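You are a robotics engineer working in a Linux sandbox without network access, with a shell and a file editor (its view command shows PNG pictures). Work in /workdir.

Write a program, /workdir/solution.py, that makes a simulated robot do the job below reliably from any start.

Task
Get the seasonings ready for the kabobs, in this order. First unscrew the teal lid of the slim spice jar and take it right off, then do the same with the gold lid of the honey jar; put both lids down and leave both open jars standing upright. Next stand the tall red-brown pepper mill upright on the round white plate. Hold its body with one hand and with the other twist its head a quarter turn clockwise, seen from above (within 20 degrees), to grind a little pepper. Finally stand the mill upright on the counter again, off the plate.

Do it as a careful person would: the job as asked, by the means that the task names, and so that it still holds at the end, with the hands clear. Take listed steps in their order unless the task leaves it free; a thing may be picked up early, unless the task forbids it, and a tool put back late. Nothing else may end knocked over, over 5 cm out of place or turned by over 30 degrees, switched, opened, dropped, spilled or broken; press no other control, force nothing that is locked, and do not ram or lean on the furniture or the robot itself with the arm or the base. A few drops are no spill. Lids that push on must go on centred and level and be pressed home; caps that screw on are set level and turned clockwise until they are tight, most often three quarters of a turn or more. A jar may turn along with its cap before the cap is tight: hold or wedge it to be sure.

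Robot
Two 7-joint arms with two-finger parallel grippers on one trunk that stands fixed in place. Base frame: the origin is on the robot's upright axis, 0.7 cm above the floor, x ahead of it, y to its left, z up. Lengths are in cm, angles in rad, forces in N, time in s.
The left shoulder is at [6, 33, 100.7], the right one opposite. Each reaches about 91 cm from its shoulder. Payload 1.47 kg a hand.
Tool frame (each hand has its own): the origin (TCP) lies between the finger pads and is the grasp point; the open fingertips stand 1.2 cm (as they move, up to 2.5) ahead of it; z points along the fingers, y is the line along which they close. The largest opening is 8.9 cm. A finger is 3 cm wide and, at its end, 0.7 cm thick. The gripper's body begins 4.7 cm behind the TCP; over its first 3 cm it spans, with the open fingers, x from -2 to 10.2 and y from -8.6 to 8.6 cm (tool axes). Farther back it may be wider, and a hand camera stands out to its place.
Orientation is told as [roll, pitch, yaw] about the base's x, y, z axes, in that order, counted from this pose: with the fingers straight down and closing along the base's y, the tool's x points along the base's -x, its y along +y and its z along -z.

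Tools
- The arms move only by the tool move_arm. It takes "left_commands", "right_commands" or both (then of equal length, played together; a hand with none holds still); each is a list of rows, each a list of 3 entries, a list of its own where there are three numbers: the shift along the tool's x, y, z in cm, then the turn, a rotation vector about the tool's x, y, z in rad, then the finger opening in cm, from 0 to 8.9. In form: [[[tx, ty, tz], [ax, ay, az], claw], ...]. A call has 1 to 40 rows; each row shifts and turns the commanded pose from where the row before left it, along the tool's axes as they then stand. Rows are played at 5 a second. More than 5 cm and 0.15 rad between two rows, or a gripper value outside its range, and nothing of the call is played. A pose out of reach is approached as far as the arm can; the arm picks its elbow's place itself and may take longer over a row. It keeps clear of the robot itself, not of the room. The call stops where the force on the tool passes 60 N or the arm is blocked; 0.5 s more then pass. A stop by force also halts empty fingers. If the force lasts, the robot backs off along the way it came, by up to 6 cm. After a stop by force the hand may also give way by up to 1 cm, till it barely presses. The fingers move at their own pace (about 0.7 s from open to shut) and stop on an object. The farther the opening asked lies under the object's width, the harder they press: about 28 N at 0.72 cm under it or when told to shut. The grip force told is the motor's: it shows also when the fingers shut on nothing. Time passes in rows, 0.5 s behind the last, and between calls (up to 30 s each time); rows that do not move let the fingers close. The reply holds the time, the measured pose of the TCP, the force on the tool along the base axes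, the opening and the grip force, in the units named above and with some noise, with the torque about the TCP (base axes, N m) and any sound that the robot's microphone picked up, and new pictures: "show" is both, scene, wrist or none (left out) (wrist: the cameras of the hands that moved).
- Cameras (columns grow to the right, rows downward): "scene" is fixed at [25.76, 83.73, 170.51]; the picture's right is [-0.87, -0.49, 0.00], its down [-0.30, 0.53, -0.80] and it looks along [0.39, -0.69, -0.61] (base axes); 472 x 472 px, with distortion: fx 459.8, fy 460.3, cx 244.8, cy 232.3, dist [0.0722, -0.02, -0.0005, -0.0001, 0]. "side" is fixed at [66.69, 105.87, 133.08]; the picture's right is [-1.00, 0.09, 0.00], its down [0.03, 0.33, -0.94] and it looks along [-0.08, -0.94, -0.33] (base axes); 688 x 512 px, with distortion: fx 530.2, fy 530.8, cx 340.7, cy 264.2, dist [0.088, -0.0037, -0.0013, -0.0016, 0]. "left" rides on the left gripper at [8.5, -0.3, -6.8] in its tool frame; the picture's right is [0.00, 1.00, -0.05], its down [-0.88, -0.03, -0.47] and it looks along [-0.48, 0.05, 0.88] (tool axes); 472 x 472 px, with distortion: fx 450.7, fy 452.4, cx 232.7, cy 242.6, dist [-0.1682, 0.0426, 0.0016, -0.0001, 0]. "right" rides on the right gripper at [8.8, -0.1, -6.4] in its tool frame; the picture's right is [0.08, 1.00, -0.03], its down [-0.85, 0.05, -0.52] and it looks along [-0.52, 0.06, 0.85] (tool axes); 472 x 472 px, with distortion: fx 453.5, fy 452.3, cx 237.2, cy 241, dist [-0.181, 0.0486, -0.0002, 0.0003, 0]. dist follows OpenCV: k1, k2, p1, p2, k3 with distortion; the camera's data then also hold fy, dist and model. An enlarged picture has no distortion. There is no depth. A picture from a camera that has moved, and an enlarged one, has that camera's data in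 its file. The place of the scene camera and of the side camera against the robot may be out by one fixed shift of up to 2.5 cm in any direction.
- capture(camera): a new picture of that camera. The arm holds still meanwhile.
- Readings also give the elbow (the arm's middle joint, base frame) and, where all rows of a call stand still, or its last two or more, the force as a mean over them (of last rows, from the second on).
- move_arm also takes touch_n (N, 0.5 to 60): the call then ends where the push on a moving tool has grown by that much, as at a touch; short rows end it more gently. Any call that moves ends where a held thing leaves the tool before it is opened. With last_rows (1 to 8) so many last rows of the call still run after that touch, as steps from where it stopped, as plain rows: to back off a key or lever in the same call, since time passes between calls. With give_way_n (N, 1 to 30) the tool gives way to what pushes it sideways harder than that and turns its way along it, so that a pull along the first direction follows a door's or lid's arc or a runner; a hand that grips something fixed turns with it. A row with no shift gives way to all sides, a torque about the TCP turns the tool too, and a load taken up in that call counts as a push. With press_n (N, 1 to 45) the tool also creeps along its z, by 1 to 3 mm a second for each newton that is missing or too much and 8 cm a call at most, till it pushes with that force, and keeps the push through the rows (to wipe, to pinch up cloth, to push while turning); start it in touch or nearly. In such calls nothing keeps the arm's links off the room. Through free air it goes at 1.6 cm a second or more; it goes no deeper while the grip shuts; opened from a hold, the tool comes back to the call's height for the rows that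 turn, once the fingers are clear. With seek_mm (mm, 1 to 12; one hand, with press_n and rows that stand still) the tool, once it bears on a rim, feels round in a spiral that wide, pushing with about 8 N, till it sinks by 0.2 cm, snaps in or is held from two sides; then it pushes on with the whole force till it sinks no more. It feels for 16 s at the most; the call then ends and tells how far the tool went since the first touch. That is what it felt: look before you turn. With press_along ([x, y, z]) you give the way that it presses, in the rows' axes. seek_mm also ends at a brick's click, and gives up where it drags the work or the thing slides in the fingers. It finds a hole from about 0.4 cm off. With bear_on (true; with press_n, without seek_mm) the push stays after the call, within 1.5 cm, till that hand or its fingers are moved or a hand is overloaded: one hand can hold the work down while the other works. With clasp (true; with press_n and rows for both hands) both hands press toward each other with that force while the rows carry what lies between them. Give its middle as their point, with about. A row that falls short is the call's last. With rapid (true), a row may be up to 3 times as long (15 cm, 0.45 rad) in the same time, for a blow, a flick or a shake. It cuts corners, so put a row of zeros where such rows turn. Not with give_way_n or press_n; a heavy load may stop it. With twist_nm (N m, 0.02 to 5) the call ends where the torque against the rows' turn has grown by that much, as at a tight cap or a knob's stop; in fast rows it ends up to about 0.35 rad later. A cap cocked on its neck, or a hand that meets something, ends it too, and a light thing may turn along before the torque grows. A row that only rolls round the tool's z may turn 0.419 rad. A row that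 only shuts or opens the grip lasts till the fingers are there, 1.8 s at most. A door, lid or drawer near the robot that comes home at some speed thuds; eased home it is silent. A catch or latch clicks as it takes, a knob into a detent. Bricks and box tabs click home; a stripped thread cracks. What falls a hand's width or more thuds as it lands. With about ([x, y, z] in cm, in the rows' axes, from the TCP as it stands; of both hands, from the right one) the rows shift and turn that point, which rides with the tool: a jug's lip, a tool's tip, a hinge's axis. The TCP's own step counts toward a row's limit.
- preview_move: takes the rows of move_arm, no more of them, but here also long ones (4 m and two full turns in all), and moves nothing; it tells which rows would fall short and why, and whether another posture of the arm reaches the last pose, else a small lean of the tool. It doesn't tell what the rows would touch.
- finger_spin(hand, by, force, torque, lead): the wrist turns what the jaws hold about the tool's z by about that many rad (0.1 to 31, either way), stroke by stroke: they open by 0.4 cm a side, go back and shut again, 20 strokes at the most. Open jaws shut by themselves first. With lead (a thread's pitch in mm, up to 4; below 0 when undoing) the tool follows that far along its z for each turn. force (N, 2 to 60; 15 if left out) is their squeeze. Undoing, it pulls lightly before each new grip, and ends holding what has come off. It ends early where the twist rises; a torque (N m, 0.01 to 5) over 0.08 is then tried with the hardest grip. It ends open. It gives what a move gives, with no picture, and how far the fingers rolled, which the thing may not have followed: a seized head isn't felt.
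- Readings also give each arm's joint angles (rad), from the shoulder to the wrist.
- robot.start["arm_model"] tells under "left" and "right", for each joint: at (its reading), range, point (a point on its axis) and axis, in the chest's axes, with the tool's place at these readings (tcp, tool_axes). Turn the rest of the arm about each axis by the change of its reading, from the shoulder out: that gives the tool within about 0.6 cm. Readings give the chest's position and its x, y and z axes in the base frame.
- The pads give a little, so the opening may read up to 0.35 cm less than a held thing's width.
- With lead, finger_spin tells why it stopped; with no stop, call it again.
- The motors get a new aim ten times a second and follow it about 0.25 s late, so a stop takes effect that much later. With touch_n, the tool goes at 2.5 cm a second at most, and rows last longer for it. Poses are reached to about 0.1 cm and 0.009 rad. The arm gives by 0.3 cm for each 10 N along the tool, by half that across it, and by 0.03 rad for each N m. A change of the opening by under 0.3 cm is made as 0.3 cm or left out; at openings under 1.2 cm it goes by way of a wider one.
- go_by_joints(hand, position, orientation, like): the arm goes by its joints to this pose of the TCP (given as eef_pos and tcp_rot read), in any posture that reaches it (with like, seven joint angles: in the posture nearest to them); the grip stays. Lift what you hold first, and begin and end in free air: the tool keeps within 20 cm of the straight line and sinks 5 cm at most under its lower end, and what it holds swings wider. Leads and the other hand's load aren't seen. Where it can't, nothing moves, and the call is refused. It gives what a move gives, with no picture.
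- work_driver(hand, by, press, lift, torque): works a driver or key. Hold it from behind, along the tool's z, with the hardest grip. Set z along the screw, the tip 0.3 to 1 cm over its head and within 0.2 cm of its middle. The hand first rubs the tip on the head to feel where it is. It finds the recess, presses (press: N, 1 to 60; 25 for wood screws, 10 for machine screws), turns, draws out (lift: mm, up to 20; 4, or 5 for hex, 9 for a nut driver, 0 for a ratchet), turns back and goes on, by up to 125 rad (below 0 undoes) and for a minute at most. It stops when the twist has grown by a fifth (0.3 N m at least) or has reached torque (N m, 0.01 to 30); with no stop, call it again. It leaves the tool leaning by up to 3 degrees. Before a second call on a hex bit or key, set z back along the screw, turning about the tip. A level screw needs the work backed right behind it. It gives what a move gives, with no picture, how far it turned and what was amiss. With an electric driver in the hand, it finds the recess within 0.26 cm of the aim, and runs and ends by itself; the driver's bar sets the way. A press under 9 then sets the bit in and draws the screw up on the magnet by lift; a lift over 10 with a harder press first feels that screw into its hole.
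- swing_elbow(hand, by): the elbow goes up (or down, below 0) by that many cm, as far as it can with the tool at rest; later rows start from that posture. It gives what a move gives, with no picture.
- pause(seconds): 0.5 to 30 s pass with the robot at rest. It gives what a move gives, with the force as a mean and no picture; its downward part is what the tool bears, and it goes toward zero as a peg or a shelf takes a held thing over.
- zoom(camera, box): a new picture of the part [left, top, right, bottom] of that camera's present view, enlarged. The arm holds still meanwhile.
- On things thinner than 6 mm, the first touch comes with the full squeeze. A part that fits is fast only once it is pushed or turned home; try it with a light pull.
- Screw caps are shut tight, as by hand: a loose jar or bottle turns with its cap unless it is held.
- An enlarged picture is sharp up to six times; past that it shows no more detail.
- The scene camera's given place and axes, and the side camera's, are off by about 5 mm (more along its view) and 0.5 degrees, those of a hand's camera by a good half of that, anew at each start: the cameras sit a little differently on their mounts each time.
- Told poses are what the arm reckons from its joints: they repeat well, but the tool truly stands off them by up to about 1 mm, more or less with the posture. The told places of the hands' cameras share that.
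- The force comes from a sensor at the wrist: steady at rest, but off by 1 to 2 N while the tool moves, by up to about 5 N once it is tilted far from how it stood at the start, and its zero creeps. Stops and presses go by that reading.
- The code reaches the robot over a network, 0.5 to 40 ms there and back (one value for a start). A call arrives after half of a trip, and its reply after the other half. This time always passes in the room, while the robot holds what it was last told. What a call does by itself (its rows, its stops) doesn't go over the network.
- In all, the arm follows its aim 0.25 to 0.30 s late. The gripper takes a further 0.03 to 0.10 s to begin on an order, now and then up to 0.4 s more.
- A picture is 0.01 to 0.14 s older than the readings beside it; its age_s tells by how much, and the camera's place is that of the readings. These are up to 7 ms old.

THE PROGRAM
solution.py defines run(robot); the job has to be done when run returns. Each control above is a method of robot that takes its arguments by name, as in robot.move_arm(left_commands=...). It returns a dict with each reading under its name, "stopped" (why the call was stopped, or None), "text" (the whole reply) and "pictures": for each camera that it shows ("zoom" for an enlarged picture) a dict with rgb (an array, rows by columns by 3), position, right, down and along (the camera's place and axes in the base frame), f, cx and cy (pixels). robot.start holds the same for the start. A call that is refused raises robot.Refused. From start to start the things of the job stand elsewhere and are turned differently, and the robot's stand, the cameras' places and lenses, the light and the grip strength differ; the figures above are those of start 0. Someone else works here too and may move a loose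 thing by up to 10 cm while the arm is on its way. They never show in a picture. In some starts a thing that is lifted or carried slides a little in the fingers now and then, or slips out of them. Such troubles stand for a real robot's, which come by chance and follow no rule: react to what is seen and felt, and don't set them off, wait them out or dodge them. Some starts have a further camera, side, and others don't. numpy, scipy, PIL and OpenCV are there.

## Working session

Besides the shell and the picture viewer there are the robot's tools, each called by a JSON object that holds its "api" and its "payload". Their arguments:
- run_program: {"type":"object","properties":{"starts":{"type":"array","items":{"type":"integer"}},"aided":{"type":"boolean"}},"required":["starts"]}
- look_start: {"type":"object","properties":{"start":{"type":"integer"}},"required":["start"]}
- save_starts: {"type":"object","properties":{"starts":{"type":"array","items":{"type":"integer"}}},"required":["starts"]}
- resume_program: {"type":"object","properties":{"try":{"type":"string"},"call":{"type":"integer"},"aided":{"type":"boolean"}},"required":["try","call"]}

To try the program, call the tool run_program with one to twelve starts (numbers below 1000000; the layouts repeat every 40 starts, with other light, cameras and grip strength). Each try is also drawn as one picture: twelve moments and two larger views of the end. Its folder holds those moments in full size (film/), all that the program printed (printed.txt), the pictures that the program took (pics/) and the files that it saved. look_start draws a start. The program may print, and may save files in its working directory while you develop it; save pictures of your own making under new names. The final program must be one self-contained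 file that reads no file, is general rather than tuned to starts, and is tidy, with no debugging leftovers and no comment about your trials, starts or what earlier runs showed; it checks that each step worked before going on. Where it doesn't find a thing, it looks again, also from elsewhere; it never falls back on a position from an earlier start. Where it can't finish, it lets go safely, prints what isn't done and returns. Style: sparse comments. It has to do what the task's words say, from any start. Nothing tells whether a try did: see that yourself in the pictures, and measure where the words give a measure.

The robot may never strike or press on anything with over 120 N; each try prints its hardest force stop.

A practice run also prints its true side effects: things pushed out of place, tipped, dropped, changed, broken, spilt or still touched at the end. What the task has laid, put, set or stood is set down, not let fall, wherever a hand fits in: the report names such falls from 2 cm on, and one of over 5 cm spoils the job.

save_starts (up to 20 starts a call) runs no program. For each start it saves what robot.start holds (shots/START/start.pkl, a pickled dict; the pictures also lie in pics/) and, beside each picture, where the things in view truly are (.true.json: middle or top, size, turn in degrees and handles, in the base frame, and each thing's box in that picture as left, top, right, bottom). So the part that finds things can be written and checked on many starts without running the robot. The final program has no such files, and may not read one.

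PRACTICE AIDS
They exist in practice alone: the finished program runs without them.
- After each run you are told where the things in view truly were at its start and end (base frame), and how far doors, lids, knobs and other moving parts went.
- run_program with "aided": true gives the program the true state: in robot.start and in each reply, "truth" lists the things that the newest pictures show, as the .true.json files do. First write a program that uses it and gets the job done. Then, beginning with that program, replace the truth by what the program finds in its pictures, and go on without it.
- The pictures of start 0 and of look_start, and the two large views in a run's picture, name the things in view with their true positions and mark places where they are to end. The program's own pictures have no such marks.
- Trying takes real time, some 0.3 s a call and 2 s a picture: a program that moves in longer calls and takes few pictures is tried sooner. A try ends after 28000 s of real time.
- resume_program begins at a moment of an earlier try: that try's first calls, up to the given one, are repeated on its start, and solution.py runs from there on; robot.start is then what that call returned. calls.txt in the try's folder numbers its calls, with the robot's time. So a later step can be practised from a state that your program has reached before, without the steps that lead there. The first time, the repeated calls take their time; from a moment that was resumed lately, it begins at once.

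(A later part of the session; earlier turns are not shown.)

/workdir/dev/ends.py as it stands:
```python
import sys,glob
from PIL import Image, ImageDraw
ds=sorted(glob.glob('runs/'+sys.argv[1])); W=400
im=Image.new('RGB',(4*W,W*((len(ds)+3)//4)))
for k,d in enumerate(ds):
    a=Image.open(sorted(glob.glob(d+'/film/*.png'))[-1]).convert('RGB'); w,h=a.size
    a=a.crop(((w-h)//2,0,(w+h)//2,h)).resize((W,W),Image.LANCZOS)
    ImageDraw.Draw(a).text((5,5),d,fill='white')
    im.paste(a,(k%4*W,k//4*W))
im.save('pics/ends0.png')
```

View /workdir/pics/a.png

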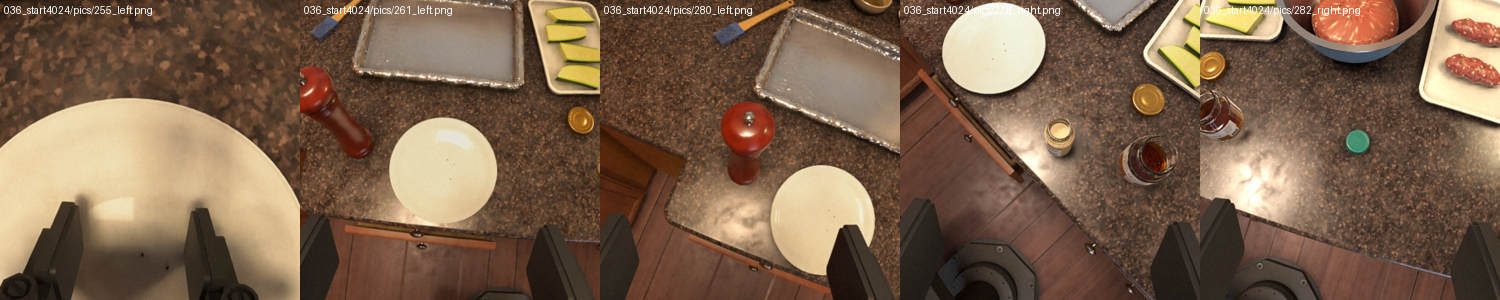

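{"api": "run_program", "payload": {"starts": [5002,5005,5007,5010,5022,5023,5025,5034,5035,5036]}}

```text
start 5002: the program ran to its end; ended at 488 s after 263 calls; force stops 0; side effects: none; picture: runs/037_start5002/film.png
truly, at the start (base frame, cm): spice jar middle [67.0, 4.4, 96.3], turned -83.0 degrees; honey jar middle [65.7, -13.1, 96.1], turned 131.0 degrees; pepper mill middle [63.8, -24.4, 101.1], turned 112.0 degrees; side plate middle [64.6, 32.4, 92.3], turned 77.0 degrees; head of the pepper mill middle [63.8, -24.4, 112.4], turned to -0.0 degrees (shut 0.0, open 360.0); long counter top [85.1, -12.0, 91.3], turned -6.0 degrees; lid middle [67.0, 4.4, 100.7], turned -83.0 degrees; lid middle [65.7, -13.1, 100.5], turned 131.0 degrees
truly, at the end (base frame, cm): spice jar middle [66.9, 4.3, 96.3], turned -83.0 degrees; honey jar middle [65.7, -13.1, 96.1], turned 131.0 degrees; pepper mill middle [67.1, 48.7, 101.1], turned 169.0 degrees; side plate middle [64.9, 32.4, 92.3], turned 79.0 degrees; head of the pepper mill middle [67.1, 48.7, 112.4], turned to 89.9 degrees (shut 0.0, open 360.0); long counter top [85.1, -12.0, 91.3], turned -6.0 degrees
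truly, parts that move: head of the pepper mill turns from 0 (shut) to 360 (open) degrees: -0 at the start, -0 to 89.9 on the way, 89.9 at the end; kitchen scale tare button slides from 0 (shut) to 2 (open) mm: -0 at the start, -0 to -0 on the way, -0 at the end; baking drawer slides from 0 (shut) to 360 (open) mm: 0 at the start, 0 to 0 on the way, 0 at the end; cutlery drawer slides from 0 (shut) to 360 (open) mm: 0 at the start, 0 to 0 on the way, 0 at the end; foil drawer slides from 0 (shut) to 360 (open) mm: 0 at the start, 0 to 0 on the way, 0 at the end
Done.

start 5005: the program ran to its end; ended at 505 s after 273 calls; force stops 0; side effects: none; picture: runs/037_start5005/film.png
truly, at the start (base frame, cm): spice jar middle [53.7, 17.5, 96.3], turned -109.0 degrees; honey jar middle [70.5, 9.7, 96.1], turned 9.0 degrees; pepper mill middle [57.2, 5.4, 101.1], turned 57.0 degrees; side plate middle [58.7, 36.1, 92.3], turned -87.0 degrees; head of the pepper mill middle [57.2, 5.4, 112.4], turned to -0.0 degrees (shut 0.0, open 360.0); long counter top [84.9, 7.4, 91.3], turned 7.0 degrees; lid middle [53.7, 17.5, 100.7], turned -109.0 degrees; lid middle [70.5, 9.7, 100.5], turned 9.0 degrees
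truly, at the end (base frame, cm): spice jar middle [53.7, 17.4, 96.3], turned -108.0 degrees; honey jar middle [70.5, 9.6, 96.1], turned 8.0 degrees; pepper mill middle [62.8, 71.3, 101.1], turned 109.0 degrees; side plate middle [58.7, 36.2, 92.3], turned -87.0 degrees; head of the pepper mill middle [62.8, 71.3, 112.4], turned to 89.9 degrees (shut 0.0, open 360.0); long counter top [84.9, 7.4, 91.3], turned 7.0 degrees; lid middle [60.0, 56.9, 92.2], turned -155.0 degrees
truly, parts that move: head of the pepper mill turns from 0 (shut) to 360 (open) degrees: -0 at the start, -0 to 89.9 on the way, 89.9 at the end; kitchen scale tare button slides from 0 (shut) to 2 (open) mm: -0 at the start, -0 to -0 on the way, -0 at the end; baking drawer slides from 0 (shut) to 360 (open) mm: 0 at the start, 0 to 0 on the way, 0 at the end; cutlery drawer slides from 0 (shut) to 360 (open) mm: 0 at the start, 0 to 0 on the way, 0 at the end; pantry drawer slides from 0 (shut) to 360 (open) mm: 0 at the start, 0 to 0 on the way, 0 at the end
Setback: the honey jar is not where it was
Done.

start 5007: the program ran to its end; ended at 500 s after 273 calls; force stops 0; side effects: none; picture: runs/037_start5007/film.png
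truly, at the start (base frame, cm): spice jar middle [65.1, 16.8, 95.9], turned -8.0 degrees; honey jar middle [68.3, 5.1, 95.7], turned 107.0 degrees; pepper mill middle [69.9, -7.1, 100.7], turned 14.0 degrees; side plate middle [60.8, 42.9, 91.8], turned 140.0 degrees; head of the pepper mill middle [69.9, -7.1, 112.0], turned to -0.0 degrees (shut 0.0, open 360.0); long counter top [86.5, 4.5, 90.9], turned 3.0 degrees
truly, at the end (base frame, cm): spice jar middle [65.4, 16.7, 95.9], turned 3.0 degrees; honey jar middle [68.5, 5.0, 95.7], turned 116.0 degrees; pepper mill middle [58.1, 60.1, 100.7], turned 69.0 degrees; side plate middle [60.9, 43.1, 91.8], turned 141.0 degrees; head of the pepper mill middle [58.1, 60.1, 112.0], turned to 89.7 degrees (shut 0.0, open 360.0); long counter top [86.5, 4.5, 90.9], turned 3.0 degrees; lid middle [67.6, 66.1, 91.6], turned 17.0 degrees
truly, parts that move: head of the pepper mill turns from 0 (shut) to 360 (open) degrees: -0 at the start, -0 to 89.7 on the way, 89.7 at the end; kitchen scale tare button slides from 0 (shut) to 2 (open) mm: -0 at the start, -0 to -0 on the way, -0 at the end; baking drawer slides from 0 (shut) to 360 (open) mm: 0 at the start, 0 to 0 on the way, 0 at the end; cutlery drawer slides from 0 (shut) to 360 (open) mm: 33.4 at the start, 33.4 to 33.4 on the way, 33.4 at the end; pantry drawer slides from 0 (shut) to 360 (open) mm: 0 at the start, 0 to 0 on the way, 0 at the end; foil drawer slides from 0 (shut) to 360 (open) mm: 70.7 at the start, 70.7 to 70.7 on the way, 70.7 at the end
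Done.

start 5010: the program ran to its end; ended at 547 s after 296 calls; force stops 0; side effects: none; picture: runs/037_start5010/film.png
truly, at the start (base frame, cm): spice jar middle [64.2, 25.2, 97.0], turned -12.0 degrees; honey jar middle [67.6, 16.4, 96.8], turned -91.0 degrees; pepper mill middle [68.3, -16.2, 101.8], turned 142.0 degrees; side plate middle [57.4, 53.0, 93.0], turned -117.0 degrees; head of the pepper mill middle [68.3, -16.2, 113.1], turned to -0.0 degrees (shut 0.0, open 360.0); long counter top [84.5, 5.7, 92.0], turned 5.0 degrees
truly, at the end (base frame, cm): spice jar middle [64.0, 25.1, 97.0], turned -1.0 degrees; honey jar middle [67.7, 16.4, 96.8], turned -94.0 degrees; pepper mill middle [63.8, 67.9, 101.8], turned -149.0 degrees; side plate middle [57.7, 51.3, 93.0], turned -117.0 degrees; head of the pepper mill middle [63.8, 67.9, 113.1], turned to 89.6 degrees (shut 0.0, open 360.0)
truly, parts that move: head of the pepper mill turns from 0 (shut) to 360 (open) degrees: -0 at the start, -0 to 89.7 on the way, 89.6 at the end; kitchen scale tare button slides from 0 (shut) to 2 (open) mm: -0 at the start, -0 to -0 on the way, -0 at the end; cutlery drawer slides from 0 (shut) to 360 (open) mm: 0 at the start, 0 to 0 on the way, 0 at the end; baking drawer slides from 0 (shut) to 360 (open) mm: 0 at the start, 0 to 0 on the way, 0 at the end; pantry drawer slides from 0 (shut) to 360 (open) mm: 0 at the start, 0 to 0 on the way, 0 at the end; foil drawer slides from 0 (shut) to 360 (open) mm: 0 at the start, 0 to 0 on the way, 0 at the end
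Done.

start 5022: the program ran to its end; ended at 410 s after 230 calls; force stops 0; side effects: none; picture: runs/037_start5022/film.png
truly, at the start (base frame, cm): spice jar middle [50.3, -44.6, 97.3], turned -16.0 degrees; honey jar middle [40.3, -38.4, 97.1], turned 81.0 degrees; pepper mill middle [43.0, -55.9, 102.2], turned 118.0 degrees; side plate middle [70.8, -12.4, 93.3], turned -37.0 degrees; head of the pepper mill middle [43.0, -55.9, 113.5], turned to -0.0 degrees (shut 0.0, open 360.0); long counter top [61.5, -60.0, 92.3], turned -44.0 degrees; lid middle [40.3, -38.4, 101.6], turned 81.0 degrees; lid middle [50.3, -44.6, 101.8], turned -16.0 degrees
truly, at the end (base frame, cm): spice jar middle [50.3, -44.6, 97.3], turned -17.0 degrees; honey jar middle [40.2, -38.4, 97.1], turned 80.0 degrees; pepper mill middle [84.3, -0.5, 102.2], turned -179.0 degrees; side plate middle [71.0, -12.7, 93.3], turned -38.0 degrees; head of the pepper mill middle [84.3, -0.5, 113.5], turned to 89.3 degrees (shut 0.0, open 360.0); long counter top [61.5, -60.0, 92.3], turned -44.0 degrees; mixing bowl middle [57.7, -69.3, 98.1], turned -44.0 degrees; raw kabob mix middle [57.7, -69.3, 94.9]; zucchini strip middle [68.8, -47.0, 93.5], turned 38.0 degrees; lid middle [55.1, -30.7, 93.0], turned 24.0 degrees; raw beef kabob middle [39.3, -83.3, 94.0]; zucchini strip middle [71.3, -52.8, 93.6], turned 43.0 degrees
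truly, parts that move: head of the pepper mill turns from 0 (shut) to 360 (open) degrees: -0 at the start, -0 to 89.3 on the way, 89.3 at the end; kitchen scale tare button slides from 0 (shut) to 2 (open) mm: -0 at the start, -0 to -0 on the way, -0 at the end; baking drawer slides from 0 (shut) to 360 (open) mm: 0 at the start, 0 to 0 on the way, 0 at the end; cutlery drawer slides from 0 (shut) to 360 (open) mm: 0 at the start, 0 to 0 on the way, 0 at the end; foil drawer slides from 0 (shut) to 360 (open) mm: 0 at the start, 0 to 0 on the way, 0 at the end
Done.

start 5023: the program ran to its end; ended at 641 s after 356 calls; force stops 0; side effects: none; picture: runs/037_start5023/film.png
truly, at the start (base frame, cm): spice jar middle [74.6, 8.3, 96.5], turned -170.0 degrees; honey jar middle [64.4, 3.7, 96.3], turned 88.0 degrees; pepper mill middle [65.6, -9.5, 101.4], turned 104.0 degrees; side plate middle [66.6, 39.5, 92.5], turned 59.0 degrees; head of the pepper mill middle [65.6, -9.5, 112.7], turned to -0.0 degrees (shut 0.0, open 360.0); long counter top [88.2, 0.2, 91.5], turned 1.0 degrees; lid middle [64.4, 3.7, 100.8], turned 88.0 degrees
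truly, at the end (base frame, cm): spice jar middle [74.7, 8.2, 96.5], turned -162.0 degrees; honey jar middle [62.7, 2.6, 96.3], turned 85.0 degrees; pepper mill middle [63.8, 56.6, 101.4], turned 150.0 degrees; side plate middle [66.9, 37.5, 92.5], turned 59.0 degrees; head of the pepper mill middle [63.8, 56.6, 112.7], turned to 84.0 degrees (shut 0.0, open 360.0); long counter top [88.2, 0.2, 91.5], turned 1.0 degrees; lid middle [65.1, -49.3, 92.4], turned 65.0 degrees; lid middle [61.1, -41.4, 92.2], turned -110.0 degrees
truly, parts that move: head of the pepper mill turns from 0 (shut) to 360 (open) degrees: -0 at the start, -0 to 84 on the way, 84 at the end; kitchen scale tare button slides from 0 (shut) to 2 (open) mm: -0 at the start, -0 to -0 on the way, -0 at the end; baking drawer slides from 0 (shut) to 360 (open) mm: 0 at the start, 0 to 0 on the way, 0 at the end; pantry drawer slides from 0 (shut) to 360 (open) mm: 0 at the start, 0 to 0 on the way, 0 at the end; cutlery drawer slides from 0 (shut) to 360 (open) mm: 0 at the start, 0 to 0 on the way, 0 at the end; foil drawer slides from 0 (shut) to 360 (open) mm: 66.8 at the start, 66.8 to 66.8 on the way, 66.8 at the end
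Done.

start 5025: the program ran to its end; ended at 687 s after 344 calls; force stops 0; side effects: none; picture: runs/037_start5025/film.png
truly, at the start (base frame, cm): spice jar middle [72.0, 36.9, 96.5], turned 9.0 degrees; honey jar middle [74.3, 25.7, 96.3], turned -30.0 degrees; pepper mill middle [57.5, -19.1, 101.3], turned 153.0 degrees; side plate middle [68.9, 55.8, 92.4], turned 65.0 degrees; head of the pepper mill middle [57.5, -19.1, 112.6], turned to -0.0 degrees (shut 0.0, open 360.0); long counter top [89.6, 14.3, 91.5], turned -4.0 degrees
truly, at the end (base frame, cm): spice jar middle [72.0, 36.9, 96.5], turned 35.0 degrees; honey jar middle [74.4, 25.7, 96.3], turned -18.0 degrees; pepper mill middle [76.3, 71.3, 101.3], turned -136.0 degrees; side plate middle [69.1, 54.1, 92.4], turned 64.0 degrees; head of the pepper mill middle [76.3, 71.3, 112.6], turned to 89.7 degrees (shut 0.0, open 360.0); long counter top [89.6, 14.3, 91.5], turned -4.0 degrees
truly, parts that move: head of the pepper mill turns from 0 (shut) to 360 (open) degrees: -0 at the start, -0 to 89.7 on the way, 89.7 at the end; kitchen scale tare button slides from 0 (shut) to 2 (open) mm: -0 at the start, -0 to -0 on the way, -0 at the end; baking drawer slides from 0 (shut) to 360 (open) mm: 0 at the start, 0 to 0 on the way, 0 at the end; cutlery drawer slides from 0 (shut) to 360 (open) mm: 0 at the start, 0 to 0 on the way, 0 at the end; pantry drawer slides from 0 (shut) to 360 (open) mm: 0 at the start, 0 to 0 on the way, 0 at the end; foil drawer slides from 0 (shut) to 360 (open) mm: 0 at the start, 0 to 0 on the way, 0 at the end
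Done.

start 5034: the program ran to its end; ended at 508 s after 268 calls; force stops 0; side effects: none; picture: runs/037_start5034/film.png
truly, at the start (base frame, cm): spice jar middle [64.9, 11.5, 95.9], turned 73.0 degrees; honey jar middle [71.5, -3.6, 95.7], turned 35.0 degrees; pepper mill middle [56.2, -2.6, 100.7], turned 41.0 degrees; side plate middle [60.6, 55.2, 91.8], turned -76.0 degrees; head of the pepper mill middle [56.2, -2.6, 112.0], turned to -0.0 degrees (shut 0.0, open 360.0); long counter top [86.4, 3.8, 90.9], turned 5.0 degrees; lid middle [64.9, 11.5, 100.3], turned 73.0 degrees; lid middle [71.5, -3.6, 100.1], turned 35.0 degrees
truly, at the end (base frame, cm): spice jar middle [65.0, 11.2, 95.9], turned 73.0 degrees; honey jar middle [71.6, -3.7, 95.7], turned 36.0 degrees; pepper mill middle [67.4, 70.8, 100.7], turned 97.0 degrees; side plate middle [60.7, 54.8, 91.8], turned -78.0 degrees; head of the pepper mill middle [67.4, 70.8, 112.0], turned to 89.5 degrees (shut 0.0, open 360.0); long counter top [86.4, 3.8, 90.9], turned 5.0 degrees
truly, parts that move: head of the pepper mill turns from 0 (shut) to 360 (open) degrees: -0 at the start, -0 to 89.5 on the way, 89.5 at the end; kitchen scale tare button slides from 0 (shut) to 2 (open) mm: -0 at the start, -0 to -0 on the way, -0 at the end; baking drawer slides from 0 (shut) to 360 (open) mm: 0 at the start, 0 to 0 on the way, 0 at the end; pantry drawer slides from 0 (shut) to 360 (open) mm: 0 at the start, 0 to 0 on the way, 0 at the end; cutlery drawer slides from 0 (shut) to 360 (open) mm: 0 at the start, 0 to 0 on the way, 0 at the end; foil drawer slides from 0 (shut) to 360 (open) mm: 0 at the start, 0 to 0 on the way, 0 at the end
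Setback: the pepper mill did not come down on the plate's floor
Done.

start 5035: the program ran to its end; ended at 489 s after 257 calls; force stops 0; side effects: none; picture: runs/037_start5035/film.png
truly, at the start (base frame, cm): spice jar middle [65.8, 22.2, 96.7], turned 5.0 degrees; honey jar middle [60.7, 2.6, 96.5], turned -167.0 degrees; pepper mill middle [70.8, -8.9, 101.5], turned 115.0 degrees; side plate middle [64.2, 43.1, 92.7], turned 76.0 degrees; head of the pepper mill middle [70.8, -8.9, 112.8], turned to -0.0 degrees (shut 0.0, open 360.0); long counter top [88.5, 0.4, 91.7], turned 0.0 degrees; lid middle [60.7, 2.6, 101.0], turned -167.0 degrees
truly, at the end (base frame, cm): spice jar middle [66.0, 21.9, 96.7], turned -8.0 degrees; honey jar middle [60.8, 2.5, 96.5], turned -168.0 degrees; pepper mill middle [73.6, 75.3, 101.5], turned 180.0 degrees; side plate middle [64.5, 42.3, 92.7], turned 75.0 degrees; head of the pepper mill middle [73.6, 75.3, 112.8], turned to 89.6 degrees (shut 0.0, open 360.0); long counter top [88.5, 0.4, 91.7], turned 0.0 degrees
truly, parts that move: head of the pepper mill turns from 0 (shut) to 360 (open) degrees: -0 at the start, -0 to 89.6 on the way, 89.6 at the end; kitchen scale tare button slides from 0 (shut) to 2 (open) mm: -0 at the start, -0 to -0 on the way, -0 at the end; cutlery drawer slides from 0 (shut) to 360 (open) mm: 56.1 at the start, 56.1 to 56.1 on the way, 56.1 at the end; baking drawer slides from 0 (shut) to 360 (open) mm: 0 at the start, 0 to 0 on the way, 0 at the end; foil drawer slides from 0 (shut) to 360 (open) mm: 0 at the start, 0 to 0 on the way, 0 at the end
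Done.

start 5036: the program ran to its end; ended at 519 s after 279 calls; force stops 0; side effects: none; picture: runs/037_start5036/film.png
truly, at the start (base frame, cm): spice jar middle [64.2, 28.2, 96.8], turned -146.0 degrees; honey jar middle [68.7, 14.5, 96.6], turned -149.0 degrees; pepper mill middle [61.6, -31.5, 101.7], turned 23.0 degrees; side plate middle [59.8, 43.9, 92.8], turned 28.0 degrees; head of the pepper mill middle [61.6, -31.5, 112.9], turned to -0.0 degrees (shut 0.0, open 360.0); long counter top [85.2, 6.0, 91.8], turned 5.0 degrees; lid middle [64.2, 28.2, 101.3], turned -146.0 degrees; lid middle [68.7, 14.5, 101.1], turned -149.0 degrees
truly, at the end (base frame, cm): spice jar middle [64.2, 28.2, 96.8], turned -135.0 degrees; honey jar middle [68.6, 14.5, 96.6], turned -139.0 degrees; pepper mill middle [57.6, 61.6, 101.7], turned 101.0 degrees; side plate middle [60.1, 44.0, 92.8], turned 29.0 degrees; head of the pepper mill middle [57.6, 61.6, 112.9], turned to 89.2 degrees (shut 0.0, open 360.0); long counter top [85.2, 6.0, 91.8], turned 5.0 degrees
truly, parts that move: head of the pepper mill turns from 0 (shut) to 360 (open) degrees: -0 at the start, -0 to 89.2 on the way, 89.2 at the end; kitchen scale tare button slides from 0 (shut) to 2 (open) mm: -0 at the start, -0 to -0 on the way, -0 at the end; cutlery drawer slides from 0 (shut) to 360 (open) mm: 31.7 at the start, 31.7 to 31.7 on the way, 31.7 at the end; baking drawer slides from 0 (shut) to 360 (open) mm: 0 at the start, 0 to 0 on the way, 0 at the end; pantry drawer slides from 0 (shut) to 360 (open) mm: 0 at the start, 0 to 0 on the way, 0 at the end; foil drawer slides from 0 (shut) to 360 (open) mm: 0 at the start, 0 to 0 on the way, 0 at the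 end
Setback: the plate's floor was not felt
Done.
```

```bash
cd /workdir && python3 dev/ends.py '037_*'
```

```text
(no output)
```

View /workdir/pics/ends0.png

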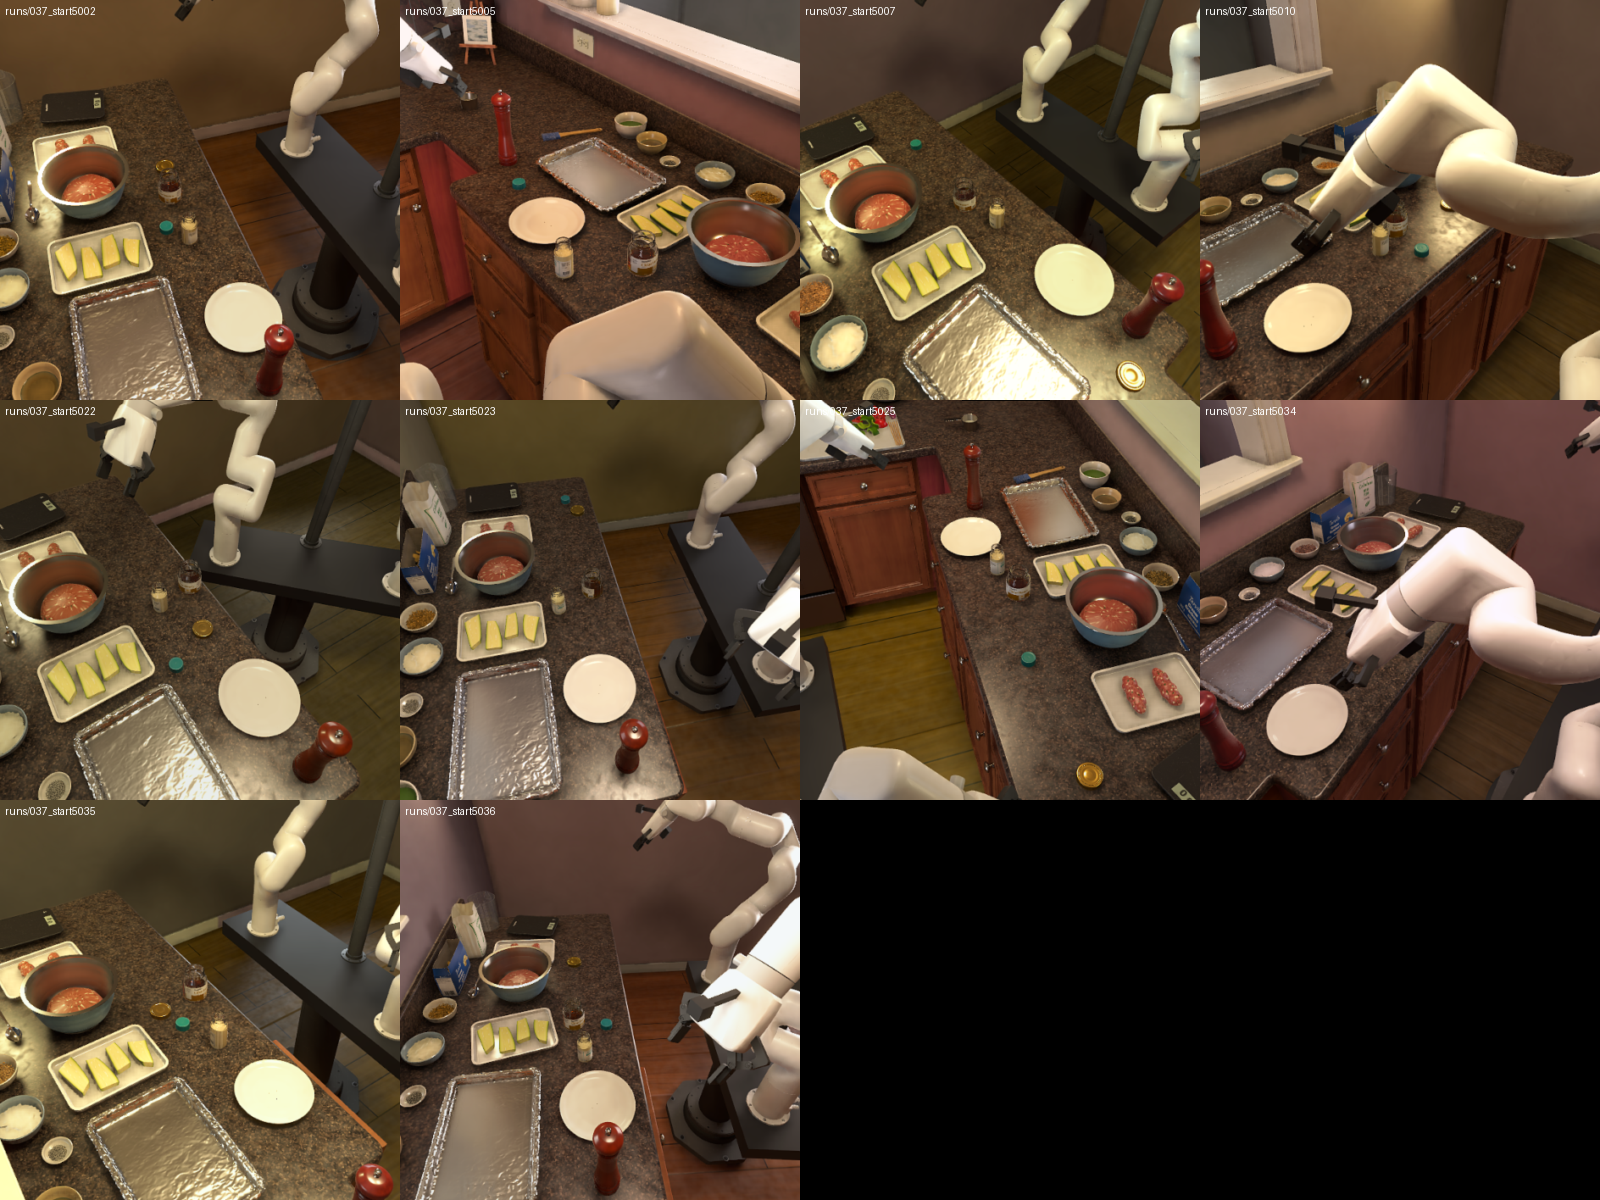

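```bash
cd /workdir && md5sum solution.py && wc -l solution.py && cat dev/tail.py && python3 dev/tail.py 037_start5005 037_start5010 037_start5034 && ls -la pics/a.png
```

```text
71a1044e22707ae72c0908822f3d3066  solution.py
1559 solution.py
import sys,glob
from PIL import Image, ImageDraw
W=300; runs=sys.argv[1:]
im=Image.new('RGB',(5*W,W*len(runs)))
for r,d in enumerate(runs):
    fs=sorted(glob.glob('runs/'+d+'/pics/*_left.png'))[-3:]+sorted(glob.glob('runs/'+d+'/pics/*_right.png'))[-2:]
    for k,f in enumerate(fs):
        a=Image.open(f).convert('RGB').resize((W,W)); ImageDraw.Draw(a).text((4,4),f[5:],fill='white'); im.paste(a,(k*W,r*W))
im.save('pics/a.png')
-rw-r--r-- 1 agent agent 2237213 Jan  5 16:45 pics/a.png
```

View /workdir/pics/a.png

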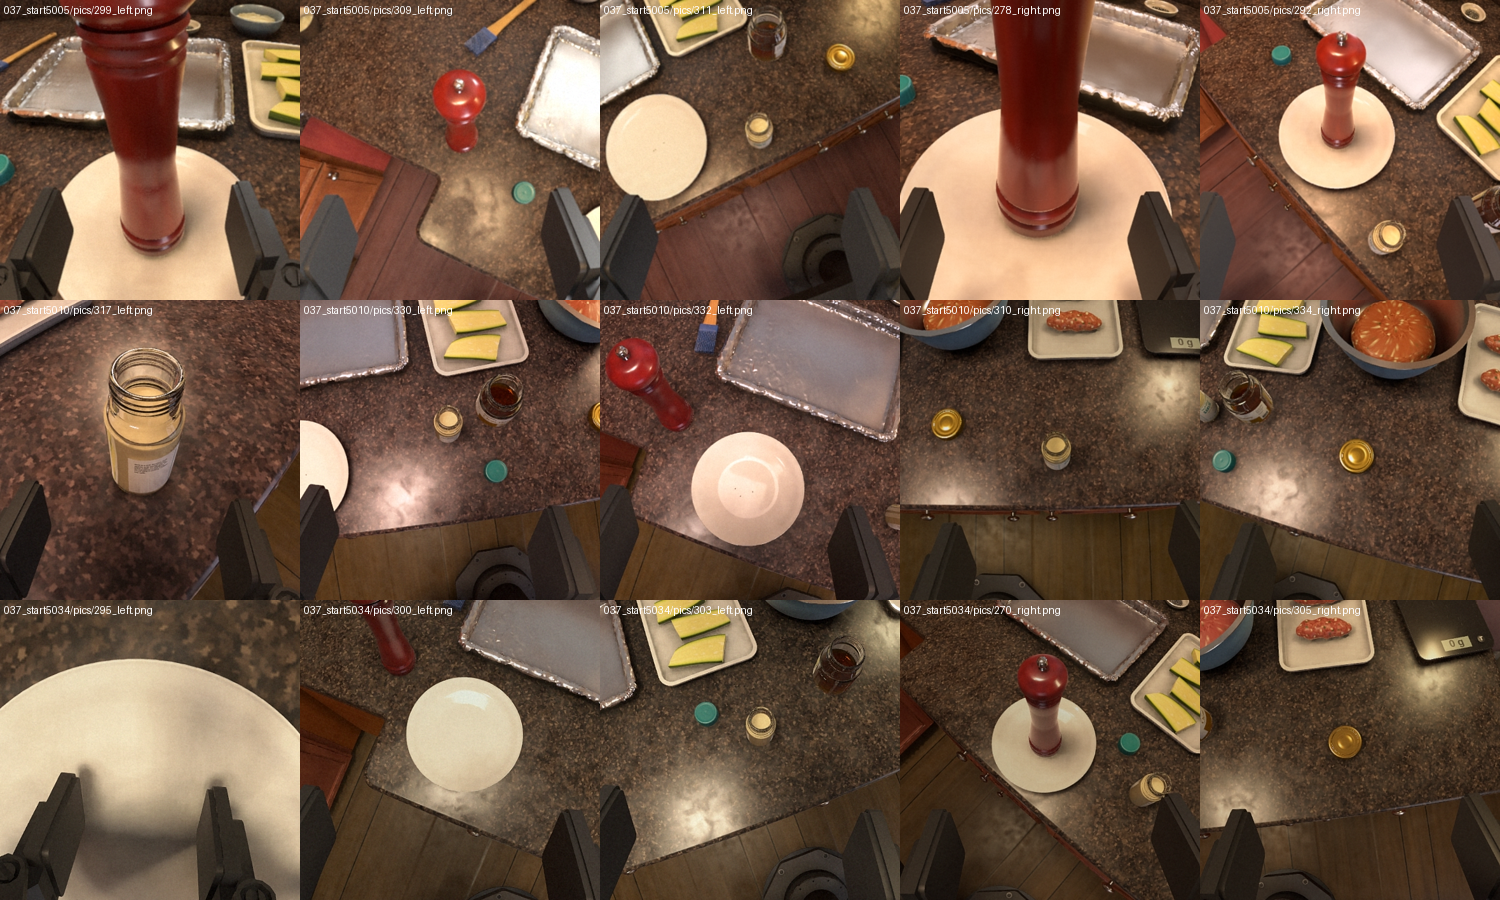

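```bash
cd /workdir && for s in 5005 5010 5034 5036; do echo == $s; ls runs/037_start$s; cat runs/037_start$s/printed.txt | tail -20; done
```

```text
== 5005
calls.txt
film
film.png
pics
printed.txt
solution.py
Setback: the honey jar is not where it was
Done.
== 5010
calls.txt
film
film.png
pics
printed.txt
solution.py
Done.
== 5034
calls.txt
film
film.png
pics
printed.txt
solution.py
Setback: the pepper mill did not come down on the plate's floor
Done.
== 5036
calls.txt
film
film.png
pics
printed.txt
solution.py
Setback: the plate's floor was not felt
Done.
```

```bash
cd /workdir && md5sum solution.py runs/036_start4000/solution.py runs/037_start5036/solution.py && python3 -m py_compile solution.py && grep -nE "truth|open\(|imwrite|pickle|np\.load|\.save\(" solution.py; grep -nE "^(import|from) " solution.py
```

```text
71a1044e22707ae72c0908822f3d3066  solution.py
71a1044e22707ae72c0908822f3d3066  runs/036_start4000/solution.py
71a1044e22707ae72c0908822f3d3066  runs/037_start5036/solution.py
6:from collections import defaultdict
7:from contextlib import contextmanager
8:from dataclasses import dataclass
9:from functools import lru_cache, partial
10:from itertools import combinations, product
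12:import cv2
13:import numpy as np
14:from scipy import ndimage
15:from scipy.optimize import least_squares
16:from scipy.sparse import csr_matrix
17:from scipy.sparse.csgraph import dijkstra
18:from scipy.spatial import cKDTree
19:from scipy.spatial.transform import Rotation
```

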